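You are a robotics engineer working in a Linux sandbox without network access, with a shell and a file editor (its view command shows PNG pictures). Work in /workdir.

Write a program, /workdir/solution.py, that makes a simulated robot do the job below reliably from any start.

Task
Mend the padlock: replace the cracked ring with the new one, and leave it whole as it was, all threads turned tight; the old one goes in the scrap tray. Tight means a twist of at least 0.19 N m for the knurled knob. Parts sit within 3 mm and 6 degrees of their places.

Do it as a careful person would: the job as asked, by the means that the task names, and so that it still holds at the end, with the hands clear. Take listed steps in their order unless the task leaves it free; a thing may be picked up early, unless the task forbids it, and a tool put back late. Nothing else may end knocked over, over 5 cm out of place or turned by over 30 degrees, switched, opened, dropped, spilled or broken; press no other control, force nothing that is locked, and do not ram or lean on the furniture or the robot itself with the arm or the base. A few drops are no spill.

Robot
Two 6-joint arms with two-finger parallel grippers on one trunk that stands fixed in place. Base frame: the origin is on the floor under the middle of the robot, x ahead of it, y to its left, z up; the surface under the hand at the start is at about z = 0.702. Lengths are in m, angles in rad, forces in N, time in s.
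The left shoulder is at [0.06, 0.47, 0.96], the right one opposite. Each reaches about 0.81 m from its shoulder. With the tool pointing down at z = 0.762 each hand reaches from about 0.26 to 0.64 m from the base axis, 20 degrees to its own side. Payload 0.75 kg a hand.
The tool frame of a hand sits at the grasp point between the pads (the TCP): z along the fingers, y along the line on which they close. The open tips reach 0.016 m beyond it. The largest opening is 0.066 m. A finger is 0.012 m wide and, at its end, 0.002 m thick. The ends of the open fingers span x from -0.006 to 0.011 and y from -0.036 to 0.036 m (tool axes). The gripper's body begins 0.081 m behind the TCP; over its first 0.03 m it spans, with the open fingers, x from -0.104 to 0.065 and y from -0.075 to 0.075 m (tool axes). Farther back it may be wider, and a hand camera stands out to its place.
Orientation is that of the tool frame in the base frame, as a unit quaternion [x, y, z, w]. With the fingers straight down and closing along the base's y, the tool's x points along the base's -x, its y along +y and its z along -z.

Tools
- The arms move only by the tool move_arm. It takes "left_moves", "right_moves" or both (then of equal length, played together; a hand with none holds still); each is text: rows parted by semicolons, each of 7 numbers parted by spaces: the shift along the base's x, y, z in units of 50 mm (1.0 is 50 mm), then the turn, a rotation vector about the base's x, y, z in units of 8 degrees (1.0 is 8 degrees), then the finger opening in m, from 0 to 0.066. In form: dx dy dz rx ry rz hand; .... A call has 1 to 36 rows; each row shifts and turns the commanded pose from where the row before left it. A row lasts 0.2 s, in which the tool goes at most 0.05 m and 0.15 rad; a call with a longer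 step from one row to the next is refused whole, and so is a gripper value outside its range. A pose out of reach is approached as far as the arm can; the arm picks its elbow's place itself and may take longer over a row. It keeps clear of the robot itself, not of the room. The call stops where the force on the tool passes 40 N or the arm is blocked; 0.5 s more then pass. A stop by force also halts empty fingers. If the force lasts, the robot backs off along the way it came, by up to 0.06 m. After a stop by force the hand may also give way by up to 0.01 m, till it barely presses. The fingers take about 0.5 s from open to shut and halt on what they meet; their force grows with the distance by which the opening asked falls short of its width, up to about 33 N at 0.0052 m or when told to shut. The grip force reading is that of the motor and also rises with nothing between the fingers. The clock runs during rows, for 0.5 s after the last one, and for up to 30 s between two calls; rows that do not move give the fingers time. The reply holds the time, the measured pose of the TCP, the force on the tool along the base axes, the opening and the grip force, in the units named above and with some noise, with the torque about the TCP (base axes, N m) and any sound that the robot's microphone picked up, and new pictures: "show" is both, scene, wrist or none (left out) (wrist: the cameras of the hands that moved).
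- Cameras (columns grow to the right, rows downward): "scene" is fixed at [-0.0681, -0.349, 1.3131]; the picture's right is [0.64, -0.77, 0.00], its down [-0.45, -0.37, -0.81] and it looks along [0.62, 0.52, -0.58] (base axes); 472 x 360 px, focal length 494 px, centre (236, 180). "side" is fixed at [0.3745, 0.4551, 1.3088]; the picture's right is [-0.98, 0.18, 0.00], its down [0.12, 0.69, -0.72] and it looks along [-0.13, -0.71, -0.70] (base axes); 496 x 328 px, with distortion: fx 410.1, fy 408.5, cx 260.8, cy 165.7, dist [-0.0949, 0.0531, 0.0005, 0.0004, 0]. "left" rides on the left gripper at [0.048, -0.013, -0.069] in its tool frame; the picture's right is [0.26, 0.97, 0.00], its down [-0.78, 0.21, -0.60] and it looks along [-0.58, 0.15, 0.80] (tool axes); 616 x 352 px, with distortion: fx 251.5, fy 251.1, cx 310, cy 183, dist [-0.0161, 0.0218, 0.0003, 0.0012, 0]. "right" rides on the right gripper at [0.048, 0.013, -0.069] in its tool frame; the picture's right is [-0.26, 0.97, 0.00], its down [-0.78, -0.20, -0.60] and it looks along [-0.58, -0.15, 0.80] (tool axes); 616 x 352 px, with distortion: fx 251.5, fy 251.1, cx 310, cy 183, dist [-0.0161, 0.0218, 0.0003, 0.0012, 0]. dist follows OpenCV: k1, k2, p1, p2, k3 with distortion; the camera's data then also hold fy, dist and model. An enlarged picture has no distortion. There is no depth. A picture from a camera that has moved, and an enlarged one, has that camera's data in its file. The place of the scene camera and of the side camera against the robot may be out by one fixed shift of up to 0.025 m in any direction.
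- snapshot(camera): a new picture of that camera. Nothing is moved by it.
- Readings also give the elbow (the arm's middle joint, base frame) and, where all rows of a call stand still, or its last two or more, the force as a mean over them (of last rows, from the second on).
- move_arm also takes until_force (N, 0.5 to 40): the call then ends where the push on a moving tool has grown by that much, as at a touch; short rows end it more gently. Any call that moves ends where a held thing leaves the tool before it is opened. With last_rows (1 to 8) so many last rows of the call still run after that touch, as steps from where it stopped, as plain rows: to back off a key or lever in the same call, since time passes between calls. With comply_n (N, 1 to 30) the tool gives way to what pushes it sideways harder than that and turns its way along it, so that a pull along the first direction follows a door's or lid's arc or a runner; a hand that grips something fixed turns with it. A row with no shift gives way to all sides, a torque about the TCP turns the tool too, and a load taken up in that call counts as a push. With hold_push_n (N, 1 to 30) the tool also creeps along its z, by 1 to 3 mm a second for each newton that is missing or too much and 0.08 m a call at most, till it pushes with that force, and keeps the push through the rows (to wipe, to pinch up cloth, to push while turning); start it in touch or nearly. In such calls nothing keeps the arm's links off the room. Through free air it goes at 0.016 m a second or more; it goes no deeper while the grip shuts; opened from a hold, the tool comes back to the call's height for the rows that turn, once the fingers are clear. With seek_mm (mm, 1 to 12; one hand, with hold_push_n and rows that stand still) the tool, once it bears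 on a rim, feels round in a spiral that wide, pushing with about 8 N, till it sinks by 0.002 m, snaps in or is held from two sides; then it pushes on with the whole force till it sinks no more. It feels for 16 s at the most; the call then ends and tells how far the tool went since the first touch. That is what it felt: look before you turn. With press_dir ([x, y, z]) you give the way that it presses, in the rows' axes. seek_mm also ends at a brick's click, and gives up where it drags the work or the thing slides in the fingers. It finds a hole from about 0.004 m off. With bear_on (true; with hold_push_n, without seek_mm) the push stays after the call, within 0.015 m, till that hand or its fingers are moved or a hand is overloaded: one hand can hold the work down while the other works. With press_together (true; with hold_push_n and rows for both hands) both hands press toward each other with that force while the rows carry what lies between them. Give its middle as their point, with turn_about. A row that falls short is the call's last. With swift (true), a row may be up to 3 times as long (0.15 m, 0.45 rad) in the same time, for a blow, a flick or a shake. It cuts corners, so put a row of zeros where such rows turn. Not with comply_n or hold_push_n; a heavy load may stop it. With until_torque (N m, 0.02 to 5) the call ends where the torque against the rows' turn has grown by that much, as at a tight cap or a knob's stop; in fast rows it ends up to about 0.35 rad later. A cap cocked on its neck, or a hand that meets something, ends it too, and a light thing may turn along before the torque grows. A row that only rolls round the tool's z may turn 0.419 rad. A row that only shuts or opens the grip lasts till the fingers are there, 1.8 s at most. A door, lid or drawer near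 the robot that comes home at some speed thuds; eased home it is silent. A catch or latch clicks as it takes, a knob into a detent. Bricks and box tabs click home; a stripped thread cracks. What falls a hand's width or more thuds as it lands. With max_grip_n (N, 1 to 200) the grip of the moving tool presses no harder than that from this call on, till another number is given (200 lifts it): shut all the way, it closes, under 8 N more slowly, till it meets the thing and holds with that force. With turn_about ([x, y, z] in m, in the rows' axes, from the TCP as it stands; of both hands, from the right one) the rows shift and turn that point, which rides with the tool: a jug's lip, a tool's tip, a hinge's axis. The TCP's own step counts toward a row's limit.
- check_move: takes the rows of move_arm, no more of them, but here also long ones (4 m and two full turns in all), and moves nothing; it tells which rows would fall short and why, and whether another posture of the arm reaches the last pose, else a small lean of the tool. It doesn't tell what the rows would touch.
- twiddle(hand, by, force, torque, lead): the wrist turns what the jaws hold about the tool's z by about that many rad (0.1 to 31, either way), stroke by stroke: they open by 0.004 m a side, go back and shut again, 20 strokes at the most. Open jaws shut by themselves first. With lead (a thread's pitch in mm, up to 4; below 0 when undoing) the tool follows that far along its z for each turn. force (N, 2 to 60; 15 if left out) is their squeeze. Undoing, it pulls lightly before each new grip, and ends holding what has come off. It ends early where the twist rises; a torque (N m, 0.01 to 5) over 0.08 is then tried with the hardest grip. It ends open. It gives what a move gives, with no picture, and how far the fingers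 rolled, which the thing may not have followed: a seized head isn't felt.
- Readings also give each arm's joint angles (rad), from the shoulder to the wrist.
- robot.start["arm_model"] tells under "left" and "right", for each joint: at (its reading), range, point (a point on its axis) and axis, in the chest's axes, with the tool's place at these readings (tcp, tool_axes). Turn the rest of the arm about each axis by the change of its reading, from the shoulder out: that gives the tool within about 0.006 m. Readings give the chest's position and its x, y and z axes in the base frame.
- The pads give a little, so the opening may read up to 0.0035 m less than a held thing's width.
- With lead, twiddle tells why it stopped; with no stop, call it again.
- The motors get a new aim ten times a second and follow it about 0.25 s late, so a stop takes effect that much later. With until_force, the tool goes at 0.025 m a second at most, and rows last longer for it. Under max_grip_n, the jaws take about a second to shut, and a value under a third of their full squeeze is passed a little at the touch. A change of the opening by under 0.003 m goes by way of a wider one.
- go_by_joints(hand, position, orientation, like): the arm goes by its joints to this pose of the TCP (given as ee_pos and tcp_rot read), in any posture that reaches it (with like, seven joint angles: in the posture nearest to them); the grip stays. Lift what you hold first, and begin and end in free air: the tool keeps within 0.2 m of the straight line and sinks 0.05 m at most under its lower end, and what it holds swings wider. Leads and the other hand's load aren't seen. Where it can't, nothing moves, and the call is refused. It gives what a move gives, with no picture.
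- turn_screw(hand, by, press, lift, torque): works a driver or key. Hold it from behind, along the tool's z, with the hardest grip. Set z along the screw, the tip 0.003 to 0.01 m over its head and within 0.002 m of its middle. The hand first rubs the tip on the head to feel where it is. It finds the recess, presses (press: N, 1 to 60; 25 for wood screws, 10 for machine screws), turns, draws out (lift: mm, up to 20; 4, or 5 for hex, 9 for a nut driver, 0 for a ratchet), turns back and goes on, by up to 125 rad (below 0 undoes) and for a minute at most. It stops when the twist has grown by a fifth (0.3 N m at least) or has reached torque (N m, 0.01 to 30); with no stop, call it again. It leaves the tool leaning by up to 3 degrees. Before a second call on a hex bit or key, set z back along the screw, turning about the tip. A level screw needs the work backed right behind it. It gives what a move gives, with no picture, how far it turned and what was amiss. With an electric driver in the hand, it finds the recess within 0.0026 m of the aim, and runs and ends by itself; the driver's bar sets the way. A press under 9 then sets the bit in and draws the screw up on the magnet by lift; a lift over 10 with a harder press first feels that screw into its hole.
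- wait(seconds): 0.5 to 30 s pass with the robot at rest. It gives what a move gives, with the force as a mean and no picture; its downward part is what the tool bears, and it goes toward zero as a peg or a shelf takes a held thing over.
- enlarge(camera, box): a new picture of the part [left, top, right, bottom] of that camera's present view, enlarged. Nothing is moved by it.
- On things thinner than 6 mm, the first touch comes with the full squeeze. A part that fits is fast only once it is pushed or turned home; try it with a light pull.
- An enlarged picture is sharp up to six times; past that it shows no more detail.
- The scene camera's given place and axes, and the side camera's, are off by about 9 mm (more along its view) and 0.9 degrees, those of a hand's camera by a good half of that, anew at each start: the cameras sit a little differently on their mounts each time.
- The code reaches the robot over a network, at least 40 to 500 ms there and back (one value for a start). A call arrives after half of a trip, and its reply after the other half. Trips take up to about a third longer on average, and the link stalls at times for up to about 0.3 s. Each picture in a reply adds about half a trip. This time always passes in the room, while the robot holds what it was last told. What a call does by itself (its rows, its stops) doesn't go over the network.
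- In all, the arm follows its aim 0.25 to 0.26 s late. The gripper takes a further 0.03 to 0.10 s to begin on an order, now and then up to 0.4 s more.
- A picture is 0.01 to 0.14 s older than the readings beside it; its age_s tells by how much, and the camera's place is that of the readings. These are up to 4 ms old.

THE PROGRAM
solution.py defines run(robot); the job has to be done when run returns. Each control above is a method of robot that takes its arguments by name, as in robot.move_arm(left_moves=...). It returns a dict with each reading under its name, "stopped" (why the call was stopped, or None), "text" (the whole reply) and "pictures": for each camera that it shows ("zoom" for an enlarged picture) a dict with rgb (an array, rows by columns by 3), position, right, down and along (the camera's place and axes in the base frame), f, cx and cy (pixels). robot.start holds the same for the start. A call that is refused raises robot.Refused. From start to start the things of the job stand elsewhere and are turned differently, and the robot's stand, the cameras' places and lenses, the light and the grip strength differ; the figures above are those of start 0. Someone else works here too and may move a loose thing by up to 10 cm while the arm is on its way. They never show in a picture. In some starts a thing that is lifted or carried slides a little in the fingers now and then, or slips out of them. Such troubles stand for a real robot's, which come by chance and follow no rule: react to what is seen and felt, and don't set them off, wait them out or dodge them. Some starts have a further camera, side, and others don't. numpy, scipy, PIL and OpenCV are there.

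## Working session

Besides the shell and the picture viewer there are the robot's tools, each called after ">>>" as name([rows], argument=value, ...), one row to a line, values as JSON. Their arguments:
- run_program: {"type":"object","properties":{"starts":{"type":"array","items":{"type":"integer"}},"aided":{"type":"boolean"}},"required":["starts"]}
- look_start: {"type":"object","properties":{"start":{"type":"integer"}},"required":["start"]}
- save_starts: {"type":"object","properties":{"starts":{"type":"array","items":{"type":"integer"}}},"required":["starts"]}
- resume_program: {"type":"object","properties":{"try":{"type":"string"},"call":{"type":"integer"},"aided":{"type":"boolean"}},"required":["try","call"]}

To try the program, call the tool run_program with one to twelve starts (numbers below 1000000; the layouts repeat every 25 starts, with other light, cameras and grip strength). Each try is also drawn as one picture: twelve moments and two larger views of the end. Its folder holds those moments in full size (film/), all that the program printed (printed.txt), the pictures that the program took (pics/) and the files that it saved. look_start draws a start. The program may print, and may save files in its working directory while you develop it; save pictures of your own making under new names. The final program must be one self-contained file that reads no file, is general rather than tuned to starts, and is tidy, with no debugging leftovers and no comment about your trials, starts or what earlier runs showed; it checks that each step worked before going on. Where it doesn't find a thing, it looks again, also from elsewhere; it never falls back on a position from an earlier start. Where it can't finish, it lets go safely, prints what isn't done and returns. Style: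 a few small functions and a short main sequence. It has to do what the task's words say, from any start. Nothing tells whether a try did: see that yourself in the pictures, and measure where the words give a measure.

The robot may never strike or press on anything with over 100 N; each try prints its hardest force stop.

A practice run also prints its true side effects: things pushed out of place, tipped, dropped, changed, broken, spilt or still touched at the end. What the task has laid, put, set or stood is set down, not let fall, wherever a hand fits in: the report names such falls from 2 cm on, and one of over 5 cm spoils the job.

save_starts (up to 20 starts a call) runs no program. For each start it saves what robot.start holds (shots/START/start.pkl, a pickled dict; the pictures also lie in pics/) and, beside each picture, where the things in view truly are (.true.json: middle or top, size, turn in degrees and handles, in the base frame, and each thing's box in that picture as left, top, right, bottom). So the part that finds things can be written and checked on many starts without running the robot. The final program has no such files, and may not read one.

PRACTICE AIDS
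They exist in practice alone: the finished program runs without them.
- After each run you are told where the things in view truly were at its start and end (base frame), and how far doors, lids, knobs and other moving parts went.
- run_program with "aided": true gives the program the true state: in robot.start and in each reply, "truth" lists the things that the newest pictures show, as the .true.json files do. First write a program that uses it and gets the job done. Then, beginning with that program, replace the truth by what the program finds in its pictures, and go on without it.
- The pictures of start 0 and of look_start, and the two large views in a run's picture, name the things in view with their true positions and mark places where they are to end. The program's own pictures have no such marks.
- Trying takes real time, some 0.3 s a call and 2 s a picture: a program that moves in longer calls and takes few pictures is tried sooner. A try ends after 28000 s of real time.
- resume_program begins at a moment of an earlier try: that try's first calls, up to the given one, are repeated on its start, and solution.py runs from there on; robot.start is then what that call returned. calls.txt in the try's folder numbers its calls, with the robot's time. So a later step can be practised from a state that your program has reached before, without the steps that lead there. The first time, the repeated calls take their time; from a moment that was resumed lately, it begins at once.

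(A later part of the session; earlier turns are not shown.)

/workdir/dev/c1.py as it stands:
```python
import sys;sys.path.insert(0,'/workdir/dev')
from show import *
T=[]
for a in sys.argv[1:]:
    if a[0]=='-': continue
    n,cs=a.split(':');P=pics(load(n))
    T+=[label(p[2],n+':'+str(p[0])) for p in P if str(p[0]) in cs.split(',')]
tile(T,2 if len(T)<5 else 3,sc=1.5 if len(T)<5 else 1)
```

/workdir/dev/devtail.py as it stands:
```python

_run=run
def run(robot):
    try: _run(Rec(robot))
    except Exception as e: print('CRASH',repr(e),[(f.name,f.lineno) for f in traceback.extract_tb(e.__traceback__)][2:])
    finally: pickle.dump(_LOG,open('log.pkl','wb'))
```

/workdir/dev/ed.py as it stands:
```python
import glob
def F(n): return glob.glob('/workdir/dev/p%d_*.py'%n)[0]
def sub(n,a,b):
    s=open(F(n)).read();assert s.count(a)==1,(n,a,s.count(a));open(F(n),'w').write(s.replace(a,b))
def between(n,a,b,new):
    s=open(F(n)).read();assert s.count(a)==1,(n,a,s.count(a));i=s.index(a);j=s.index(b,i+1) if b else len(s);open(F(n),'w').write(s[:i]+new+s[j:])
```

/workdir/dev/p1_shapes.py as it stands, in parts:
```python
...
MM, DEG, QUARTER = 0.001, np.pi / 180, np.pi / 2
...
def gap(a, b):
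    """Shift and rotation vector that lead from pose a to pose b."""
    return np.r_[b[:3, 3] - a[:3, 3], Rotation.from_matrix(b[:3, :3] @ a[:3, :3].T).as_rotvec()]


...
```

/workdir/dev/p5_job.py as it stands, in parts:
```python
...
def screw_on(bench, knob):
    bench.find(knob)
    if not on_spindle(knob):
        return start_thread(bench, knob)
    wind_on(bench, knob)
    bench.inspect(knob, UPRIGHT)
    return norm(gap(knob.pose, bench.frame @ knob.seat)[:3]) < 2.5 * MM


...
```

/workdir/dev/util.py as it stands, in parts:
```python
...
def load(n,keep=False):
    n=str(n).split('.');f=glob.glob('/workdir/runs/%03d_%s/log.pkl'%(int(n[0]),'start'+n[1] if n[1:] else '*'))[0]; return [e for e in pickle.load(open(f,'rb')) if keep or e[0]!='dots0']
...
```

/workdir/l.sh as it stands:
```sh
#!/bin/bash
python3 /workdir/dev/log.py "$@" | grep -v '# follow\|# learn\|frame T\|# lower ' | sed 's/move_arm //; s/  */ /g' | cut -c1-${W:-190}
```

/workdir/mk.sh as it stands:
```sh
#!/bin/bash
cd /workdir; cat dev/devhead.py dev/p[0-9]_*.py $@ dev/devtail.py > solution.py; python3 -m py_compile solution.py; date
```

```bash
cd /workdir; ./l.sh 23.22 | grep  'STEP\|TROUBLE\|inspect\|match\|lowered\|# pull' | grep -v 'thing=knob step.*8[0-9]\.[0-9]\] yaw' | cut -c1-150 | head -80; python3 dev/moves.py 23.11 | cut -c1-170 | grep -i 'board\|frame\|tray' | head -30
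```

```text
0 # STEP step=survey thing=
4 # match thing=wood score=0.6266 T=[438.5 -15.3 712. ] yaw 0.0 tilt 0.0
13 # match thing=red score=0.6532 T=[-101.5 24.2 4. ] yaw -60.0 tilt 0.0
13 # match thing=blue score=0.6203 T=[ 47.7 112.9 4. ] yaw 0.0 tilt 0.0
13 # match thing=red score=0.6485 T=[-101.5 24.2 4. ] yaw -60.0 tilt 0.0
13 # match thing=blue score=0.624 T=[ 47.7 112.9 4. ] yaw 0.0 tilt 0.0
20 # inspect thing=scrap tray share=0.8527 T=[-103.2 23.7 8.2] yaw -62.1 tilt 8.3
39 # inspect thing=new ring share=0.9203 T=[ 47.8 111.8 6. ] yaw -0.6 tilt 180.0
39 # STEP step=set_aside thing=knob
64 # inspect thing=knob step=[0. 0. 0.2][ 0. -0. 0.] share=0.6745 T=[-0.7 -0.5 83. ] yaw 0.0 tilt 0.0
73 # inspect thing=knob step=[-0. 0.2 -0. ][ 0. -0. -0.] share=0.6848 T=[-0.7 -0.4 84. ] yaw -0.0 tilt 0.0
127 # pull step=[0.2 1. 4.6][ 0.2 -0. 0. ] pull=2.4
129 # inspect thing=knob step=[-0.2 0.2 2.3][-0. 0.7 0.1] share=0.6235 T=[ -1.1 0.6 126.6] yaw 0.3 tilt 0.7
135 # lowered miss=[-0.6 0. -1.3][0.3 0.1 0. ]
138 # inspect thing=knob step=[0.6 0.1 0.3][ 0. -0. 0.3] share=0.5957 T=[ 1.1 -79.9 11.3] yaw -139.6 tilt 0.0
138 # STEP step=set_aside thing=knob
138 # STEP step=set_aside thing=end plate
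141 # inspect thing=end plate step=[-0.6 -0.8 0.5][ 0. -0. 1.5] share=0.8576 T=[18.4 -0.8 65.5] yaw 1.5 tilt 0.0
147 # pull step=[-0.1 1.2 14.3][ 0.6 -0.1 0.2] pull=3.4
149 # inspect thing=end plate step=[-0.2 0. 0. ][-0.8 -1.1 -0.1] share=0.8636 T=[ 16.7 -0.3 108.2] yaw 1.9 tilt 1.0
157 # lowered miss=[-0.2 -0.8 -2.7][-0.4 -0.1 -0.2]
161 # inspect thing=end plate step=[ 0.8 -1.3 -0.1][ 0.1 -0. -0.2] share=0.8397 T=[ -39.1 -110.4 3.9] yaw 120.2 tilt 0.1
161 # STEP step=set_aside thing=end plate
161 # STEP step=scrap thing=cracked ring
164 # inspect thing=cracked ring step=[-0.5 -0.2 0.5][-0. 0. 1.2] share=0.9154 T=[-0.5 -0.2 54.5] yaw 1.2 tilt 0.0
170 # pull step=[-0.6 -0.6 9.7][-0.1 0.1 -0.1] pull=2.8
173 # inspect thing=cracked ring step=[ 0.3 -0.2 0.5][ 0.1 -0.1 0.1] share=0.7207 T=[-2. -1.4 91.3] yaw 1.5 tilt 0.4
175 # inspect thing=scrap tray step=[-0. 0.1 -0.2][-0. 0. 0.5] share=0.5493 T=[-103.2 23.8 8.1] yaw -61.7 tilt 8.3
180 # lowered miss=[-0. -0.6 -2.9][-0.2 -0.1 0.1]
184 # inspect thing=cracked ring step=[-1.9 -0.5 -0.5][-0. -0.5 2.5] share=0.8982 T=[-104.3 24.1 8.5] yaw 5.4 tilt 0.5
184 # STEP step=scrap thing=cracked ring
184 # STEP step=fit_on thing=new ring
191 # inspect thing=new ring step=[0.8 0.3 0.6][0.1 0.1 0.3] share=0.9479 T=[ 48.6 112.1 6.6] yaw -0.3 tilt 179.9
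194 # inspect thing=new ring step=[-0.3 0.1 -0.2][0.1 0. 0.7] share=0.941 T=[ 48.4 112.2 6.4] yaw 26.4 tilt 0.2
201 # inspect thing=new ring step=[ 0.7 -0.2 0. ][-0. -0.6 0.3] share=0.8471 T=[ 49.2 112.3 45.1] yaw 26.7 tilt 0.7
204 # inspect thing=new ring step=[-0.1 0.1 0. ][0.3 0.2 0.1] share=0.8589 T=[ -0.2 1.1 100.9] yaw 0.3 tilt 0.7
214 # lowered miss=[ -1.2 1.1 -10.9][-0.5 -0.5 0. ]
216 # lowered miss=[-0.5 -0. -0.1][-0.6 -1.2 0.1]
220 # inspect thing=new ring step=[ 0. -0.1 -0.1][ 0.3 0. -0.5] share=0.9326 T=[-0.4 -0.4 53.9] yaw 0.4 tilt 0.3
220 # STEP step=fit_on thing=new ring
220 # STEP step=fit_on thing=end plate
227 # inspect thing=end plate step=[0. 0.2 0.3][-0. -0. 0.2] share=0.8359 T=[ -39.1 -110.2 4.2] yaw 120.4 tilt 0.1
240 # inspect thing=end plate step=[-0.5 0.5 0.1][-0.2 0. 0.1] share=0.7901 T=[ -38.3 -108.2 44.7] yaw 120.4 tilt 0.1
243 # inspect thing=end plate step=[ 0.3 -0.1 0.6][-0.7 -0.8 -0.2] share=0.8744 T=[ 20.2 0.4 101.2] yaw -0.5 tilt 0.9
251 # lowered miss=[ 0.1 -0.2 -1.2][ 0.9 0.2 -0.1]
255 # inspect thing=end plate step=[-0. -0.7 1.1][ 0.1 -0. -0. ] share=0.8813 T=[18.5 -1. 65. ] yaw 0.6 tilt 0.1
255 # STEP step=fit_on thing=end plate
255 # STEP step=screw_on thing=knob
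257 # inspect thing=knob step=[-2.8 2.9 0. ][-0. -0. 0.1] share=-0.02641 T=[ -1.7 -77.1 11.3] yaw -139.6 tilt 0.0
257 # TROUBLE why=the knob is not where it should be
257 # STEP step=screw_on thing=knob
267 # inspect thing=knob share=0.1423 T=[22.8 18. 77.3] yaw 1.9 tilt 4.2
273 # match thing=steel score=0.3071 T=[ 30.4 -145. 4. ] yaw 0.0 tilt 0.0
280 # inspect thing=knob share=0.6584 T=[ 28.6 -141.2 11. ] yaw 87.6 tilt 0.0
282 # inspect thing=knob step=[ 0.1 -0.3 0.2][-0. -0.1 0.7] share=0.6076 T=[ 28.7 -141.6 11.2] yaw 88.4 tilt 0.1
288 # inspect thing=knob step=[ 0. -0.3 0.8][0.5 0.8 0.3] share=0.4524 T=[ 29.3 -140.8 48.3] yaw 88.7 tilt 1.0
291 # inspect thing=knob step=[-0.3 -0.3 -0.7][-0.5 0.2 0.3] share=0.5707 T=[ 1.9 -2.8 102.3] yaw -159.2 tilt 0.8
301 # lowered miss=[-0.8 -0.6 -2.4][-0.7 -0. 0. ]
303 # lowered miss=[ 0.3 -0.2 0.2][-0.6 -0.3 0.1]
307 # STEP step=screw_on thing=knob
417 # STEP step=look_over thing=cracked ring
420 # inspect thing=scrap tray step=[-1.2 0.3 -1.4][ 0.1 -0.3 -1.2] share=0.8725 T=[-104.5 24.1 6.7] yaw -62.9 tilt 8.5
423 # inspect thing=cracked ring step=[ 1.2 0.6 -0.5][-0. -0.2 -1.4] share=0.6615 T=[-103. 24.7 8. ] yaw 4.0 tilt 0.8
423 # STEP step=withdraw thing=
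19   inspect scrap tray 0.84 [ -8.  134.2  11. ] tilt 0
162   inspect scrap tray 0.87 [ -9.  133.1  11.2] tilt 0
306 letter ring0 [  0   0  18 -91   1]; letter ring1 [  0   0  30 -91   1]; letter ring2 [  0   0  42 -91   1]; knurled knob [ 0  1 84 37  0]; padlock frame [ 19   0  40 
328 new ring [  0   0  54 -92   0]; knurled knob [  0   0  81 161   0]; cracked ring [ -6 133  10  35   0]; scrap tray [  -7  132   11 -168    0]
347 letter ring1 [ -1   0  30 -92   0]; letter ring2 [ -1   0  42 -92   0]; knurled knob [-1  1 81 90  0]; padlock frame [ 18   0  39 -92   0]
351 end plate [ 18   0  65 -92   0]; knurled knob [ 0  1 81 48  0]; mending board [  0   0  -1 -91   0]
495 padlock frame [ 20   1  40 -92   2]
521 scrap tray [  -4  133   11 -169    0]
544 padlock frame [ 18   0  40 -94   1]
592 letter ring2 [  1   1  42 -95   1]; new ring [  1   1  54 -95   1]; knurled knob [  1   1  80 114   1]; mending board [  0   0  -1 -94   0]
630 scrap tray [   1  133   11 -172    0]
670 padlock frame [ 19  -2  40 -97   1]; mending board [  0   0  -1 -95   0]
783 scrap tray [   5  133   11 -174    0]
```

```bash
cd /workdir && W=420 ./l.sh 23.11 300 480 | grep 'twists\|TROUBLE\|STEP\|closed'; python3 dev/log.py 23.11 335 365 | grep -v '#' | cut -c1-150 | head -34
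```

```text
305 # closed miss=[ 0.2 -0.5 -1.4][-0.1 -0.2 -0.1] opening=0.0256
315 # closed miss=[ 0.1 0.2 -0.6][ 0.2 0.2 -0. ] opening=0.0259
327 # closed miss=[ 0.3 -0.9 1.5][-0.1 -0.1 -0.1] opening=0.0259
339 # closed miss=[ 0.1 -0.3 -1. ][ 0.5 0. -0. ] opening=0.026
374 # twists twists=[0.07, 0.05, 0.03, 0.07, 0.08, 0.07, 0.05, 0.06, 0.09, 0.07, 0.08, 0.09, 0.05, 0.05, 0.1, 0.05, 0.06, 0.07, 0.06, 0.09, 0.07, 0.09, 0.05, 0.07, 0.05, 0.12, 0.03, 0.06, 0.06, 0.06, 0.06, 0.07, 0.08, 0.08] step=[-0.6 1.2 -0.9][ 0.4 0.4 55.7]
381 # closed miss=[-0.4 -0.2 -1.4][ 0.1 -0. 0. ] opening=0.0259
406 # twists twists=[0.06, 0.06, 0.05, 0.1, 0.09, 0.05, 0.11, 0.09, 0.13, 0.11, 0.1, 0.12, 0.12, 0.11, 0.13, 0.17, 0.26, 0.21, 0.27, 0.23, 0.28, 0.27, 0.3, 0.32] step=[-0.1 -0.3 -0.4][ -0.2 -0.2 -90.5]
410 # STEP step=screw_on thing=knob
415 # closed miss=[-0.2 0.1 -0.1][ 0.1 -0.3 -0. ] opening=0.0259
430 # twists twists=[0.27, 0.2, 0.24, 0.19, 0.09, 0.17, 0.14, 0.13, 0.12, 0.16, 0.16, 0.21, 0.31, 0.31] step=[ 0.3 -0.1 0.3][ -0.3 -0.2 -24.4]
434 # STEP step=screw_on thing=knob
439 # closed miss=[0.3 0.1 0.6][ 0.3 -0.4 -0.1] opening=0.0257
455 # twists twists=[0.27, 0.28, 0.25, 0.27, 0.14, 0.18, 0.01, 0.07, 0.02, 0.18, 0.1, 0.12, 0.28, 0.3, 0.3] step=[-0.7 -0.5 0.5][ -0.2 -0.1 -25.7]
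459 # STEP step=screw_on thing=knob
464 # closed miss=[ 0.6 -1.3 1.1][ 0.1 -0.6 -0.1] opening=0.0256
467 # twists twists=[0.32, 0.29] step=[0.1 2.2 0.1][ 0.2 0.5 -10.6]
471 # STEP step=screw_on thing=knob
477 # closed miss=[-0.4 0.2 -0.3][ 0.7 -0.4 -0. ] opening=0.0254
```

```bash
cd /workdir && python3 dev/log.py 23.11 400 480 -t | grep 'inspect\|frame T\|learn\|T knob' | cut -c1-170 | head -30; python3 dev/c1.py 23.11:409,410,433,434
```

```text
410      T knob [0.469, 0.055, 0.792] 127.0/0 | frame [0.488, 0.054, 0.751] -92.0/0
410   # learn step=[0.  1.9 0.5][0.2 0.  0.1] share=0.9153
410   # frame T=[ 0.2 -1.1  0. ] yaw 2.5 tilt 0.0 share=0
410   # inspect thing=knob step=[-0.6 -0.8 -0.3][ 0. -0. -0.] share=0.594 T=[-2.1  2.8 81. ] yaw -0.0 tilt 0.0
412      T knob [0.469, 0.055, 0.792] 127.0/0 | frame [0.488, 0.054, 0.751] -92.0/0
412   # learn step=[ 0.2  1.6 -0.5][ 0.   0.1 -0.4] share=0.9651
412   # frame T=[ 0.2 -1.1  0. ] yaw 2.5 tilt 0.0 share=0
412   # inspect thing=knob step=[-0.  -1.6 -0.1][-0. -0. -0.] share=0.7141 T=[-2.2  1.2 80.9] yaw -0.0 tilt 0.0
434      T knob [0.47, 0.055, 0.792] 124.0/0 | frame [0.489, 0.054, 0.751] -92.0/0
434   # learn step=[-0.1 -0.   0.3][-0. -0. -0.] share=0.9219
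434   # frame T=[ 0.2 -1.1  0. ] yaw 2.5 tilt 0.0 share=0
434   # inspect thing=knob step=[ 0.5 -0.4 -0.1][-0. -0. -0.] share=0.7116 T=[-1.6  0.9 80.8] yaw -0.0 tilt 0.0
436      T knob [0.47, 0.055, 0.792] 124.0/0 | frame [0.489, 0.054, 0.751] -92.0/0
436   # learn step=[ 0.1 -0.1 -0.5][-0.2  0.1  0. ] share=0.9639
436   # frame T=[ 0.2 -1.1  0. ] yaw 2.5 tilt 0.0 share=0
436   # inspect thing=knob step=[-0.1  0.2 -0. ][-0. -0.  0.] share=0.6917 T=[-1.8  1.  80.8] yaw 0.0 tilt 0.0
459      T knob [0.469, 0.055, 0.792] 123.0/0 | frame [0.488, 0.054, 0.751] -93.0/0
459   # learn step=[-0.1  0.2  0.5][ 0.1 -0.  -0. ] share=0.9355
459   # frame T=[ 0.2 -1.1  0. ] yaw 2.5 tilt 0.0 share=0
459   # inspect thing=knob step=[-0.4 -0.3  0.1][-0. -0.  0.] share=0.6765 T=[-2.1  0.7 80.9] yaw 0.0 tilt 0.0
461      T knob [0.469, 0.055, 0.792] 123.0/0 | frame [0.488, 0.054, 0.751] -93.0/0
461   # learn step=[-0.   0.4 -0.6][-0.1  0.1  0. ] share=0.9737
461   # frame T=[ 0.2 -1.1  0. ] yaw 2.5 tilt 0.0 share=0
461   # inspect thing=knob step=[-0.3  0.   0. ][-0. -0.  0.] share=0.7194 T=[-2.4  0.8 80.9] yaw 0.0 tilt 0.0
471      T knob [0.469, 0.055, 0.792] 122.0/0 | frame [0.488, 0.054, 0.751] -93.0/0
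471   # learn step=[ 0.3 -0.2  0.2][-0.1 -0.   0. ] share=0.9734
471   # frame T=[ 0.2 -1.1  0. ] yaw 2.5 tilt 0.0 share=0
471   # inspect thing=knob step=[-0.2 -0.2 -0. ][ 0. -0.  0.] share=0.7218 T=[-2.6  0.6 80.9] yaw 0.0 tilt 0.0
473      T knob [0.469, 0.055, 0.792] 122.0/0 | frame [0.488, 0.054, 0.751] -93.0/0
473   # learn step=[-0.  -0.3 -0.1][-0.1  0.   0. ] share=0.9742
```

View /workdir/v/a.png

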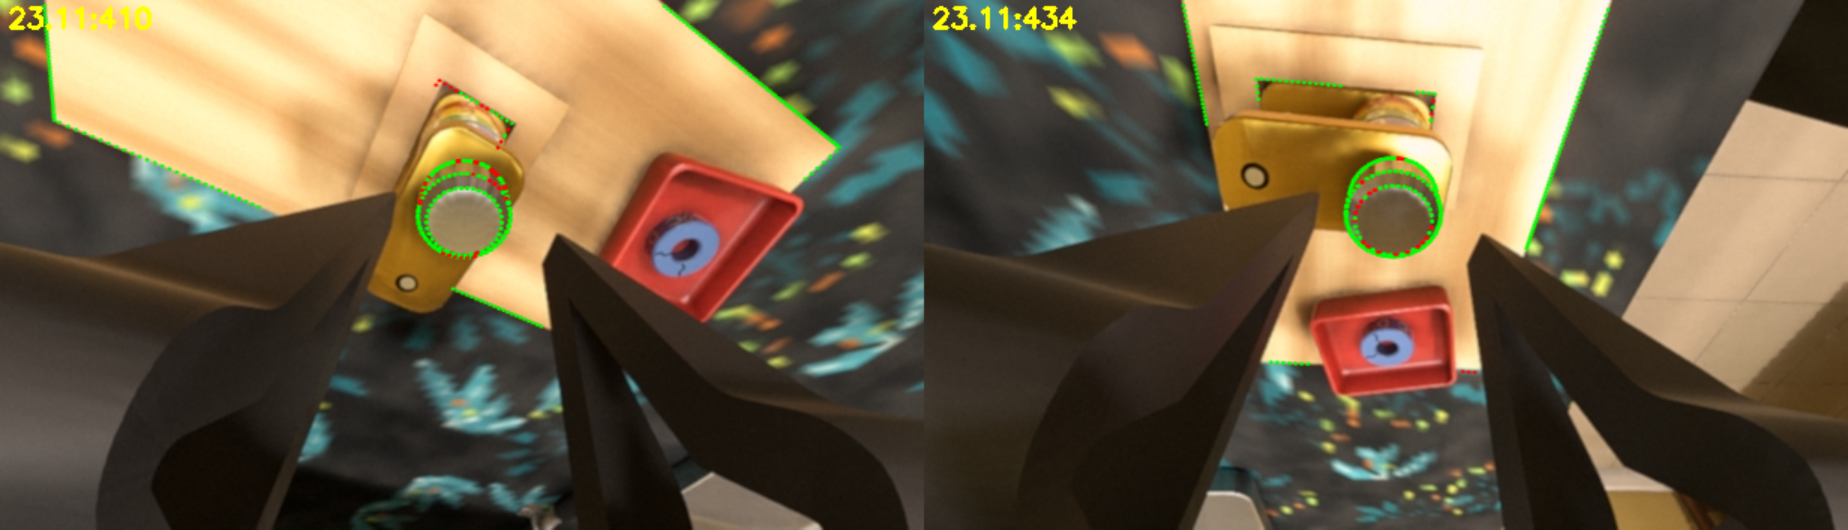

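```bash
cd /workdir && cat > dev/bmove.py <<'E'
import sys;sys.path.insert(0,'/workdir/dev')
from util import *
import os
for d in sorted(sum([glob.glob('/workdir/runs/%03d_*'%int(r)) for r in sys.argv[1:]],[])):
    c=0;last=None;out=[]
    for n,k,r in pickle.load(open(d+'/log.pkl','rb'))[1:]:
        if n in('note','dots','dots0'): continue
        c+=1
        for t in r.get('truth') or []:
            if t['name']=='mending board':
                p=np.r_[np.array(t['centre'][:2])*1000,t['yaw']]
                if last is not None and abs(p-last).max()>1.5: out.append('%d-%d:%s'%(c0,c,(p-last).round().astype(int)));last=p
                if last is None: last=p
                c0=c
    print(os.path.basename(d),*out[:6])
E
python3 dev/bmove.py 19 22 23; python3 dev/log.py 23.11 262 306 -t | grep -v '# follow\|# learn\|frame T\|settle\|# lower ' | cut -c1-150 | head -44
```

```text
019_start0
019_start11 276-277:[-1  2  0] 290-291:[-6 -2 56]
019_start13 269-270:[ 3  0 -2]
019_start18 11-12:[-2 -1  0]
019_start19
019_start22
019_start23 92-93:[-2 -3  0]
019_start3
019_start4 195-196:[-2  2  0]
019_start6 32-33:[-2  1  0]
019_start7
019_start8
022_start11 208-209:[-2  1  0]
022_start18
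022_start19
022_start22 229-230:[-1 -2  0]
022_start23
022_start3 389-390:[-2  2  0]
022_start6 37-38:[-3  2  0] 85-86:[-3  1  0] 93-94:[ 0 -2  0] 94-95:[ -7 -10   0] 95-96:[-1 -3  0]
022_start8
023_start11 296-297:[-2  1  0] 327-328:[-3  3 -1] 489-490:[-2  2 -1] 591-592:[-3  2 -2] 644-645:[-1  2 -1] 717-718:[-2  1 -1]
023_start22 385-386:[-2 -1  0]
264   # closed miss=[-1.1  1.5  0.8][0.2 0.  0.1] opening=0.0256
265   # lifted pull=1.6
266      T knob [0.487, 0.116, 0.76] -53.0/0 | frame [0.494, 0.05, 0.751] -89.0/0
266   # inspect thing=knob step=[ 0.2 -0.2  0.1][-0.2  0.   0. ] share=0.5785 T=[12.8 66.7 48.1] yaw -176.6 tilt 0.2
266   # held step=[ 1.2  0.2 -0.8][ 0.1 -0.  83.9]
268      T knob [0.475, 0.051, 0.816] 143.0/0 | frame [0.494, 0.05, 0.751] -89.0/0
268   # inspect thing=knob step=[ 0.1 -0.2  0.2][-0.5 -0.3 -0.2] share=0.5424 T=[  0.7   1.1 104.4] yaw 103.6 tilt 0.4
268   # held step=[ 1.4  0.1 -1. ][0.2 0.6 0.2]
274   # lowered miss=[-1.5  0.9 -2.6][ 0.5  0.1 -0. ]
276   # lowered miss=[ 0.   0.2 -0. ][ 0.2 -0.2  0. ]
277   # started T=[ 0.3 -0.3 86.5] yaw 169.2 tilt 0.4
280   # STEP step=screw_on thing=knob
282      T knob [0.475, 0.05, 0.798] -148.0/0 | frame [0.494, 0.05, 0.751] -91.0/0
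282   # inspect thing=knob step=[-0.3  0.4  0.4][-0. -0.  0.] share=0.702 T=[ 0.1  0.1 86.8] yaw 0.0 tilt 0.0
286   # closed miss=[-0.1 -1.   0. ][-0.7 -0.1  0.1] opening=0.0255
292      T knob [0.473, 0.051, 0.797] -86.0/0 | frame [0.492, 0.051, 0.751] -91.0/0
292   # inspect thing=knob step=[-0.6  0.8 -0.9][-0. -0.  0.] share=0.7203 T=[-0.6  0.9 86. ] yaw 0.0 tilt 0.0
296   # closed miss=[ 0.2 -0.1  0.7][-0.1  0.1 -0.2] opening=0.0256
302      T knob [0.473, 0.051, 0.796] -25.0/0 | frame [0.492, 0.051, 0.751] -92.0/0
302   # inspect thing=knob step=[-0.3  0.  -1. ][-0. -0. -0.] share=0.7093 T=[-0.8  1.  84.9] yaw -0.0 tilt 0.0
305   # closed miss=[ 0.2 -0.5 -1.4][-0.1 -0.2 -0.1] opening=0.0256
```

```bash
cd /workdir && cat > /tmp/e.py <<'E'
exec(open('dev/ed.py').read())
sub(5,'return norm(gap(knob.pose, bench.frame @ knob.seat)[:3]) < 2.5 * MM','return gap(knob.seat, knob.pose)[2] < 2.5 * MM')
E
python3 /tmp/e.py; ./mk.sh
```

```text
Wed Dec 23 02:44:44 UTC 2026
```

>>> run_program(starts=[8,23,18,6,3,20,21,7,24,1], aided=true)

```text
start 8: the program ran to its end; ended at 608 s after 434 calls; force stops 0; side effects: none; picture: runs/024_start8/film.png
truly, at the start (base frame, m): letter ring middle [0.475, -0.05, 0.73], turned -90.0 degrees; letter ring middle [0.475, -0.05, 0.742], turned -90.0 degrees; letter ring middle [0.475, -0.05, 0.754], turned -90.0 degrees; new ring middle [0.409, 0.083, 0.718], turned 92.0 degrees; end plate middle [0.494, -0.05, 0.777], turned -90.0 degrees; knurled knob middle [0.475, -0.05, 0.792], turned -90.0 degrees; cracked ring middle [0.475, -0.05, 0.766], turned -90.0 degrees; scrap top [0.496, -0.147, 0.716], turned -54.0 degrees; scrap tray middle [0.496, -0.147, 0.723], turned -54.0 degrees; padlock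 frame middle [0.494, -0.05, 0.751], turned -90.0 degrees; mending board middle [0.475, -0.05, 0.711], turned -90.0 degrees
truly, at the end (base frame, m): letter ring middle [0.474, -0.05, 0.73], turned -92.0 degrees; letter ring middle [0.474, -0.05, 0.742], turned -92.0 degrees; letter ring middle [0.474, -0.05, 0.754], turned -92.0 degrees; new ring middle [0.474, -0.05, 0.766], turned -92.0 degrees; end plate middle [0.492, -0.051, 0.777], turned -93.0 degrees; knurled knob middle [0.474, -0.05, 0.792], turned 41.0 degrees; cracked ring middle [0.497, -0.146, 0.722], turned -93.0 degrees; scrap top [0.495, -0.148, 0.716], turned -54.0 degrees; spanner middle [0.39, 0.65, 0.706], turned -10.0 degrees
The padlock is mended.

start 23: the program ran to its end; ended at 96 s after 68 calls; force stops 0; side effects: none; picture: runs/024_start23/film.png
truly, at the start (base frame, m): letter ring middle [0.425, 0.0, 0.73], turned -90.0 degrees; letter ring middle [0.425, 0.0, 0.742], turned -90.0 degrees; letter ring middle [0.425, 0.0, 0.754], turned -90.0 degrees; new ring middle [0.523, 0.05, 0.713], turned -119.0 degrees; end plate middle [0.444, 0.0, 0.777], turned -90.0 degrees; knurled knob middle [0.425, 0.0, 0.792], turned -90.0 degrees; cracked ring middle [0.425, 0.0, 0.766], turned -90.0 degrees; scrap top [0.365, 0.133, 0.716], turned -2.0 degrees; scrap tray middle [0.365, 0.133, 0.723], turned -2.0 degrees; padlock frame middle [0.444, 0.0, 0.751], turned -90.0 degrees; mending board middle [0.425, 0.0, 0.711], turned -90.0 degrees; steel tray middle [0.61, 0.475, 0.716], turned -88.0 degrees; striped rag middle [0.82, 0.12, 0.956], its own corners [[0.787, 0.302, 0.942], [0.748, -0.006, 0.942], [0.916, 0.007, 0.942], [0.934, 0.194, 0.942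]], 60% lying open; cable lock middle [0.864, 0.274, 0.951], turned -98.0 degrees
truly, at the end (base frame, m): letter ring middle [0.425, 0.0, 0.73], turned -90.0 degrees; letter ring middle [0.425, 0.0, 0.742], turned -90.0 degrees; letter ring middle [0.425, 0.0, 0.754], turned -90.0 degrees; new ring middle [0.523, 0.05, 0.713], turned -119.0 degrees; end plate middle [0.444, 0.0, 0.777], turned -90.0 degrees; knurled knob middle [0.425, 0.0, 0.792], turned -90.0 degrees; cracked ring middle [0.425, 0.0, 0.766], turned -90.0 degrees; scrap top [0.365, 0.133, 0.716], turned -2.0 degrees; scrap tray middle [0.365, 0.133, 0.723], turned -2.0 degrees; steel tray middle [0.61, 0.475, 0.716], turned -88.0 degrees
Trouble: row 1 steps farther than a row can; nothing moved
Trouble: row 1 steps farther than a row can; nothing moved
Trouble: row 1 steps farther than a row can; nothing moved
Trouble: row 1 steps farther than a row can; nothing moved
Trouble: row 1 steps farther than a row can; nothing moved
Trouble: row 1 steps farther than a row can; nothing moved
Trouble: row 1 steps farther than a row can; nothing moved
Trouble: row 1 steps farther than a row can; nothing moved
Trouble: row 1 steps farther than a row can; nothing moved
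Trouble: row 1 steps farther than a row can; nothing moved
Trouble: row 1 steps farther than a row can; nothing moved
Trouble: row 1 steps farther than a row can; nothing moved
Trouble: row 1 steps farther than a row can; nothing moved
Trouble: row 1 steps farther than a row can; nothing moved
Not done: find the parts, take off the knob, take off the end plate, scrap the cracked ring, fit the new ring, put the end plate back, screw the knob tight, see that the cracked ring is still in the tray

start 18: the program ran to its end; ended at 523 s after 338 calls; force stops 0; side effects: none; picture: runs/024_start18/film.png
truly, at the start (base frame, m): letter ring middle [0.475, -0.05, 0.73], turned -90.0 degrees; letter ring middle [0.475, -0.05, 0.742], turned -90.0 degrees; letter ring middle [0.475, -0.05, 0.754], turned -90.0 degrees; new ring middle [0.487, 0.074, 0.718], turned 23.0 degrees; end plate middle [0.494, -0.05, 0.777], turned -90.0 degrees; knurled knob middle [0.475, -0.05, 0.792], turned -90.0 degrees; cracked ring middle [0.475, -0.05, 0.766], turned -90.0 degrees; scrap top [0.475, -0.165, 0.716], turned -90.0 degrees; padlock frame middle [0.494, -0.05, 0.751], turned -90.0 degrees; mending board middle [0.475, -0.05, 0.711], turned -90.0 degrees; scrap tray middle [0.475, -0.165, 0.723], turned -90.0 degrees; large screwdriver middle [0.841, -0.185, 0.955], turned 96.0 degrees
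truly, at the end (base frame, m): letter ring middle [0.472, -0.053, 0.73], turned -90.0 degrees; letter ring middle [0.472, -0.053, 0.742], turned -90.0 degrees; letter ring middle [0.472, -0.053, 0.754], turned -90.0 degrees; new ring middle [0.473, -0.052, 0.766], turned -77.0 degrees; end plate middle [0.413, -0.132, 0.716], turned -164.0 degrees; knurled knob middle [0.416, -0.061, 0.723], turned -33.0 degrees; cracked ring middle [0.485, -0.171, 0.722], turned 171.0 degrees; scrap top [0.483, -0.168, 0.716], turned -95.0 degrees; spanner middle [0.39, 0.65, 0.706], turned -10.0 degrees; scrap tray middle [0.483, -0.168, 0.723], turned -95.0 degrees
Trouble: the fingers did not meet the knob squarely
Trouble: the scrap tray is not where it should be
Trouble: the cracked ring is not where it should be
Trouble: the end plate does not go over the spindle
Trouble: row 1 steps farther than a row can; nothing moved
Trouble: row 1 steps farther than a row can; nothing moved
Trouble: row 1 steps farther than a row can; nothing moved
Trouble: row 1 steps farther than a row can; nothing moved
Trouble: row 1 steps farther than a row can; nothing moved
Trouble: row 1 steps farther than a row can; nothing moved
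Trouble: row 1 steps farther than a row can; nothing moved
Trouble: row 1 steps farther than a row can; nothing moved
Trouble: row 1 steps farther than a row can; nothing moved
Not done: put the end plate back, screw the knob tight, see that the cracked ring is still in the tray

start 6: the program ran to its end; ended at 603 s after 419 calls; force stops 0; side effects: none; picture: runs/024_start6/film.png
truly, at the start (base frame, m): letter ring middle [0.525, 0.1, 0.73], turned -90.0 degrees; letter ring middle [0.525, 0.1, 0.742], turned -90.0 degrees; letter ring middle [0.525, 0.1, 0.754], turned -90.0 degrees; new ring middle [0.427, 0.326, 0.708], turned -7.0 degrees; end plate middle [0.544, 0.1, 0.777], turned -90.0 degrees; knurled knob middle [0.525, 0.1, 0.792], turned -90.0 degrees; cracked ring middle [0.525, 0.1, 0.766], turned -90.0 degrees; scrap top [0.47, 0.18, 0.716], turned 90.0 degrees; scrap tray middle [0.47, 0.18, 0.723], turned 90.0 degrees; padlock frame middle [0.544, 0.1, 0.751], turned -90.0 degrees; mending board middle [0.525, 0.1, 0.711], turned -90.0 degrees
truly, at the end (base frame, m): letter ring middle [0.522, 0.101, 0.73], turned -92.0 degrees; letter ring middle [0.522, 0.101, 0.742], turned -92.0 degrees; letter ring middle [0.522, 0.101, 0.754], turned -92.0 degrees; new ring middle [0.522, 0.101, 0.766], turned -92.0 degrees; end plate middle [0.541, 0.101, 0.777], turned -92.0 degrees; knurled knob middle [0.523, 0.102, 0.792], turned 168.0 degrees; cracked ring middle [0.47, 0.182, 0.722], turned -91.0 degrees; scrap top [0.469, 0.182, 0.716], turned 90.0 degrees; scrap tray middle [0.469, 0.182, 0.723], turned 90.0 degrees
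Trouble: the fingers did not meet the knob squarely
Trouble: stopped in row 2 (left hand): the held thing left the tool; the commanded pose is now the measured one
Trouble: the fingers did not meet the knob squarely
The padlock is mended.

start 3: the program ran to its end; ended at 566 s after 368 calls; force stops 0; side effects: none; picture: runs/024_start3/film.png
truly, at the start (base frame, m): letter ring middle [0.425, 0.1, 0.73], turned -90.0 degrees; letter ring middle [0.425, 0.1, 0.742], turned -90.0 degrees; letter ring middle [0.425, 0.1, 0.754], turned -90.0 degrees; new ring middle [0.494, 0.215, 0.718], turned 10.0 degrees; end plate middle [0.444, 0.1, 0.777], turned -90.0 degrees; knurled knob middle [0.425, 0.1, 0.792], turned -90.0 degrees; cracked ring middle [0.425, 0.1, 0.766], turned -90.0 degrees; scrap top [0.425, -0.015, 0.716], turned -90.0 degrees; scrap tray middle [0.425, -0.015, 0.723], turned -90.0 degrees; padlock frame middle [0.444, 0.1, 0.751], turned -90.0 degrees; mending board middle [0.425, 0.1, 0.711], turned -90.0 degrees; striped rag middle [0.82, 0.22, 0.956], its own corners [[0.787, 0.402, 0.942], [0.748, 0.094, 0.942], [0.916, 0.107, 0.942], [0.934, 0.294, 0.942]], 60% lying open; cable lock middle [0.864, 0.374, 0.951], turned -98.0 degrees; steel tray middle [0.61, 0.575, 0.716], turned -88.0 degrees; short screwdriver middle [0.815, 0.096, 0.951], turned 78.0 degrees
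truly, at the end (base frame, m): letter ring middle [0.425, 0.101, 0.73], turned -91.0 degrees; letter ring middle [0.425, 0.101, 0.742], turned -91.0 degrees; letter ring middle [0.425, 0.101, 0.754], turned -91.0 degrees; new ring middle [0.425, 0.101, 0.766], turned -91.0 degrees; end plate middle [0.443, 0.1, 0.777], turned -91.0 degrees; knurled knob middle [0.425, 0.101, 0.792], turned 149.0 degrees; cracked ring middle [0.425, -0.014, 0.722], turned -139.0 degrees; scrap top [0.424, -0.014, 0.716], turned -90.0 degrees
The padlock is mended.

start 20: the program ran to its end; ended at 595 s after 406 calls; force stops 0; side effects: none; picture: runs/024_start20/film.png
truly, at the start (base frame, m): letter ring middle [0.475, 0.05, 0.73], turned -90.0 degrees; letter ring middle [0.475, 0.05, 0.742], turned -90.0 degrees; letter ring middle [0.475, 0.05, 0.754], turned -90.0 degrees; new ring middle [0.482, 0.226, 0.715], turned -139.0 degrees; end plate middle [0.494, 0.05, 0.777], turned -90.0 degrees; knurled knob middle [0.475, 0.05, 0.792], turned -90.0 degrees; cracked ring middle [0.475, 0.05, 0.766], turned -90.0 degrees; scrap top [0.475, -0.065, 0.716], turned -90.0 degrees; padlock frame middle [0.494, 0.05, 0.751], turned -90.0 degrees; mending board middle [0.475, 0.05, 0.711], turned -90.0 degrees; scrap tray middle [0.475, -0.065, 0.723], turned -90.0 degrees
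truly, at the end (base frame, m): letter ring middle [0.47, 0.054, 0.73], turned -92.0 degrees; letter ring middle [0.47, 0.054, 0.742], turned -92.0 degrees; letter ring middle [0.471, 0.054, 0.754], turned -92.0 degrees; new ring middle [0.47, 0.054, 0.766], turned -88.0 degrees; end plate middle [0.489, 0.053, 0.777], turned -92.0 degrees; knurled knob middle [0.47, 0.054, 0.792], turned -140.0 degrees; cracked ring middle [0.47, -0.061, 0.722], turned -58.0 degrees; scrap top [0.471, -0.063, 0.716], turned -90.0 degrees
The padlock is mended.

start 21: the program ran to its end; ended at 565 s after 391 calls; force stops 0; side effects: none; picture: runs/024_start21/film.png
truly, at the start (base frame, m): letter ring middle [0.475, 0.05, 0.73], turned -90.0 degrees; letter ring middle [0.475, 0.05, 0.742], turned -90.0 degrees; letter ring middle [0.475, 0.05, 0.754], turned -90.0 degrees; new ring middle [0.383, 0.112, 0.715], turned -57.0 degrees; end plate middle [0.494, 0.05, 0.777], turned -90.0 degrees; knurled knob middle [0.475, 0.05, 0.792], turned -90.0 degrees; cracked ring middle [0.475, 0.05, 0.766], turned -90.0 degrees; scrap top [0.475, -0.065, 0.716], turned -90.0 degrees; scrap tray middle [0.475, -0.065, 0.723], turned -90.0 degrees; padlock frame middle [0.494, 0.05, 0.751], turned -90.0 degrees; mending board middle [0.475, 0.05, 0.711], turned -90.0 degrees
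truly, at the end (base frame, m): letter ring middle [0.471, 0.054, 0.73], turned -91.0 degrees; letter ring middle [0.471, 0.054, 0.742], turned -91.0 degrees; letter ring middle [0.471, 0.054, 0.754], turned -91.0 degrees; new ring middle [0.471, 0.054, 0.766], turned -91.0 degrees; end plate middle [0.489, 0.053, 0.777], turned -92.0 degrees; knurled knob middle [0.471, 0.054, 0.792], turned 126.0 degrees; cracked ring middle [0.47, -0.062, 0.722], turned -87.0 degrees; scrap top [0.471, -0.061, 0.716], turned -90.0 degrees
The padlock is mended.

start 7: the program ran to its end; ended at 547 s after 356 calls; force stops 0; side effects: none; picture: runs/024_start7/film.png
truly, at the start (base frame, m): letter ring middle [0.425, 0.15, 0.73], turned -90.0 degrees; letter ring middle [0.425, 0.15, 0.742], turned -90.0 degrees; letter ring middle [0.425, 0.15, 0.754], turned -90.0 degrees; new ring middle [0.302, 0.099, 0.708], turned 142.0 degrees; end plate middle [0.444, 0.15, 0.777], turned -90.0 degrees; knurled knob middle [0.425, 0.15, 0.792], turned -90.0 degrees; cracked ring middle [0.425, 0.15, 0.766], turned -90.0 degrees; scrap top [0.425, 0.035, 0.716], turned -90.0 degrees; scrap tray middle [0.425, 0.035, 0.723], turned -90.0 degrees; padlock frame middle [0.444, 0.15, 0.751], turned -90.0 degrees; mending board middle [0.425, 0.15, 0.711], turned -90.0 degrees
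truly, at the end (base frame, m): letter ring middle [0.423, 0.151, 0.73], turned -91.0 degrees; letter ring middle [0.423, 0.151, 0.742], turned -91.0 degrees; letter ring middle [0.423, 0.151, 0.754], turned -91.0 degrees; new ring middle [0.424, 0.151, 0.766], turned -91.0 degrees; end plate middle [0.442, 0.15, 0.777], turned -92.0 degrees; knurled knob middle [0.424, 0.151, 0.792], turned 119.0 degrees; cracked ring middle [0.424, 0.036, 0.722], turned -89.0 degrees; scrap top [0.424, 0.036, 0.716], turned -90.0 degrees; padlock frame middle [0.443, 0.151, 0.751], turned -91.0 degrees; mending board middle [0.424, 0.151, 0.711], turned -90.0 degrees
The padlock is mended.

start 24: the program ran to its end; ended at 727 s after 408 calls; force stops 0; side effects: none; picture: runs/024_start24/film.png
truly, at the start (base frame, m): letter ring middle [0.475, 0.15, 0.73], turned -90.0 degrees; letter ring middle [0.475, 0.15, 0.742], turned -90.0 degrees; letter ring middle [0.475, 0.15, 0.754], turned -90.0 degrees; new ring middle [0.345, 0.231, 0.708], turned 170.0 degrees; end plate middle [0.494, 0.15, 0.777], turned -90.0 degrees; knurled knob middle [0.475, 0.15, 0.792], turned -90.0 degrees; cracked ring middle [0.475, 0.15, 0.766], turned -90.0 degrees; scrap top [0.53, 0.065, 0.716], turned -180.0 degrees; padlock frame middle [0.494, 0.15, 0.751], turned -90.0 degrees; mending board middle [0.475, 0.15, 0.711], turned -90.0 degrees; scrap tray middle [0.53, 0.065, 0.723], turned -180.0 degrees; striped rag middle [0.87, 0.27, 0.956], its own corners [[0.837, 0.452, 0.942], [0.798, 0.144, 0.942], [0.966, 0.157, 0.942], [0.984, 0.344, 0.942]], 60% lying open
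truly, at the end (base frame, m): letter ring middle [0.473, 0.151, 0.73], turned -91.0 degrees; letter ring middle [0.473, 0.151, 0.742], turned -91.0 degrees; letter ring middle [0.473, 0.151, 0.754], turned -91.0 degrees; new ring middle [0.473, 0.151, 0.766], turned -91.0 degrees; end plate middle [0.492, 0.15, 0.777], turned -92.0 degrees; knurled knob middle [0.473, 0.151, 0.792], turned 101.0 degrees; cracked ring middle [0.529, 0.066, 0.722], turned -116.0 degrees; scrap top [0.531, 0.064, 0.716], turned 180.0 degrees
The padlock is mended.

start 1: the program ran to its end; ended at 709 s after 411 calls; force stops 0; side effects: none; picture: runs/024_start1/film.png
truly, at the start (base frame, m): letter ring middle [0.425, 0.0, 0.73], turned -90.0 degrees; letter ring middle [0.425, 0.0, 0.742], turned -90.0 degrees; letter ring middle [0.425, 0.0, 0.754], turned -90.0 degrees; new ring middle [0.36, -0.062, 0.718], turned 83.0 degrees; end plate middle [0.444, 0.0, 0.777], turned -90.0 degrees; knurled knob middle [0.425, 0.0, 0.792], turned -90.0 degrees; cracked ring middle [0.425, 0.0, 0.766], turned -90.0 degrees; scrap top [0.32, 0.063, 0.713], turned 97.0 degrees; scrap tray middle [0.318, 0.063, 0.72], turned 97.0 degrees; padlock frame middle [0.444, 0.0, 0.751], turned -90.0 degrees; mending board middle [0.425, 0.0, 0.711], turned -90.0 degrees; thin screwdriver middle [0.777, 0.07, 0.949], turned 70.0 degrees
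truly, at the end (base frame, m): letter ring middle [0.423, 0.004, 0.73], turned -92.0 degrees; letter ring middle [0.423, 0.004, 0.742], turned -92.0 degrees; letter ring middle [0.423, 0.004, 0.754], turned -92.0 degrees; new ring middle [0.423, 0.004, 0.766], turned -93.0 degrees; end plate middle [0.441, 0.003, 0.777], turned -93.0 degrees; knurled knob middle [0.423, 0.004, 0.792], turned -75.0 degrees; cracked ring middle [0.316, 0.063, 0.718], turned 33.0 degrees; scrap top [0.317, 0.066, 0.713], turned 96.0 degrees; spanner middle [0.34, 0.7, 0.706], turned -10.0 degrees
Trouble: the fingers did not meet the knob squarely
The padlock is mended.
```

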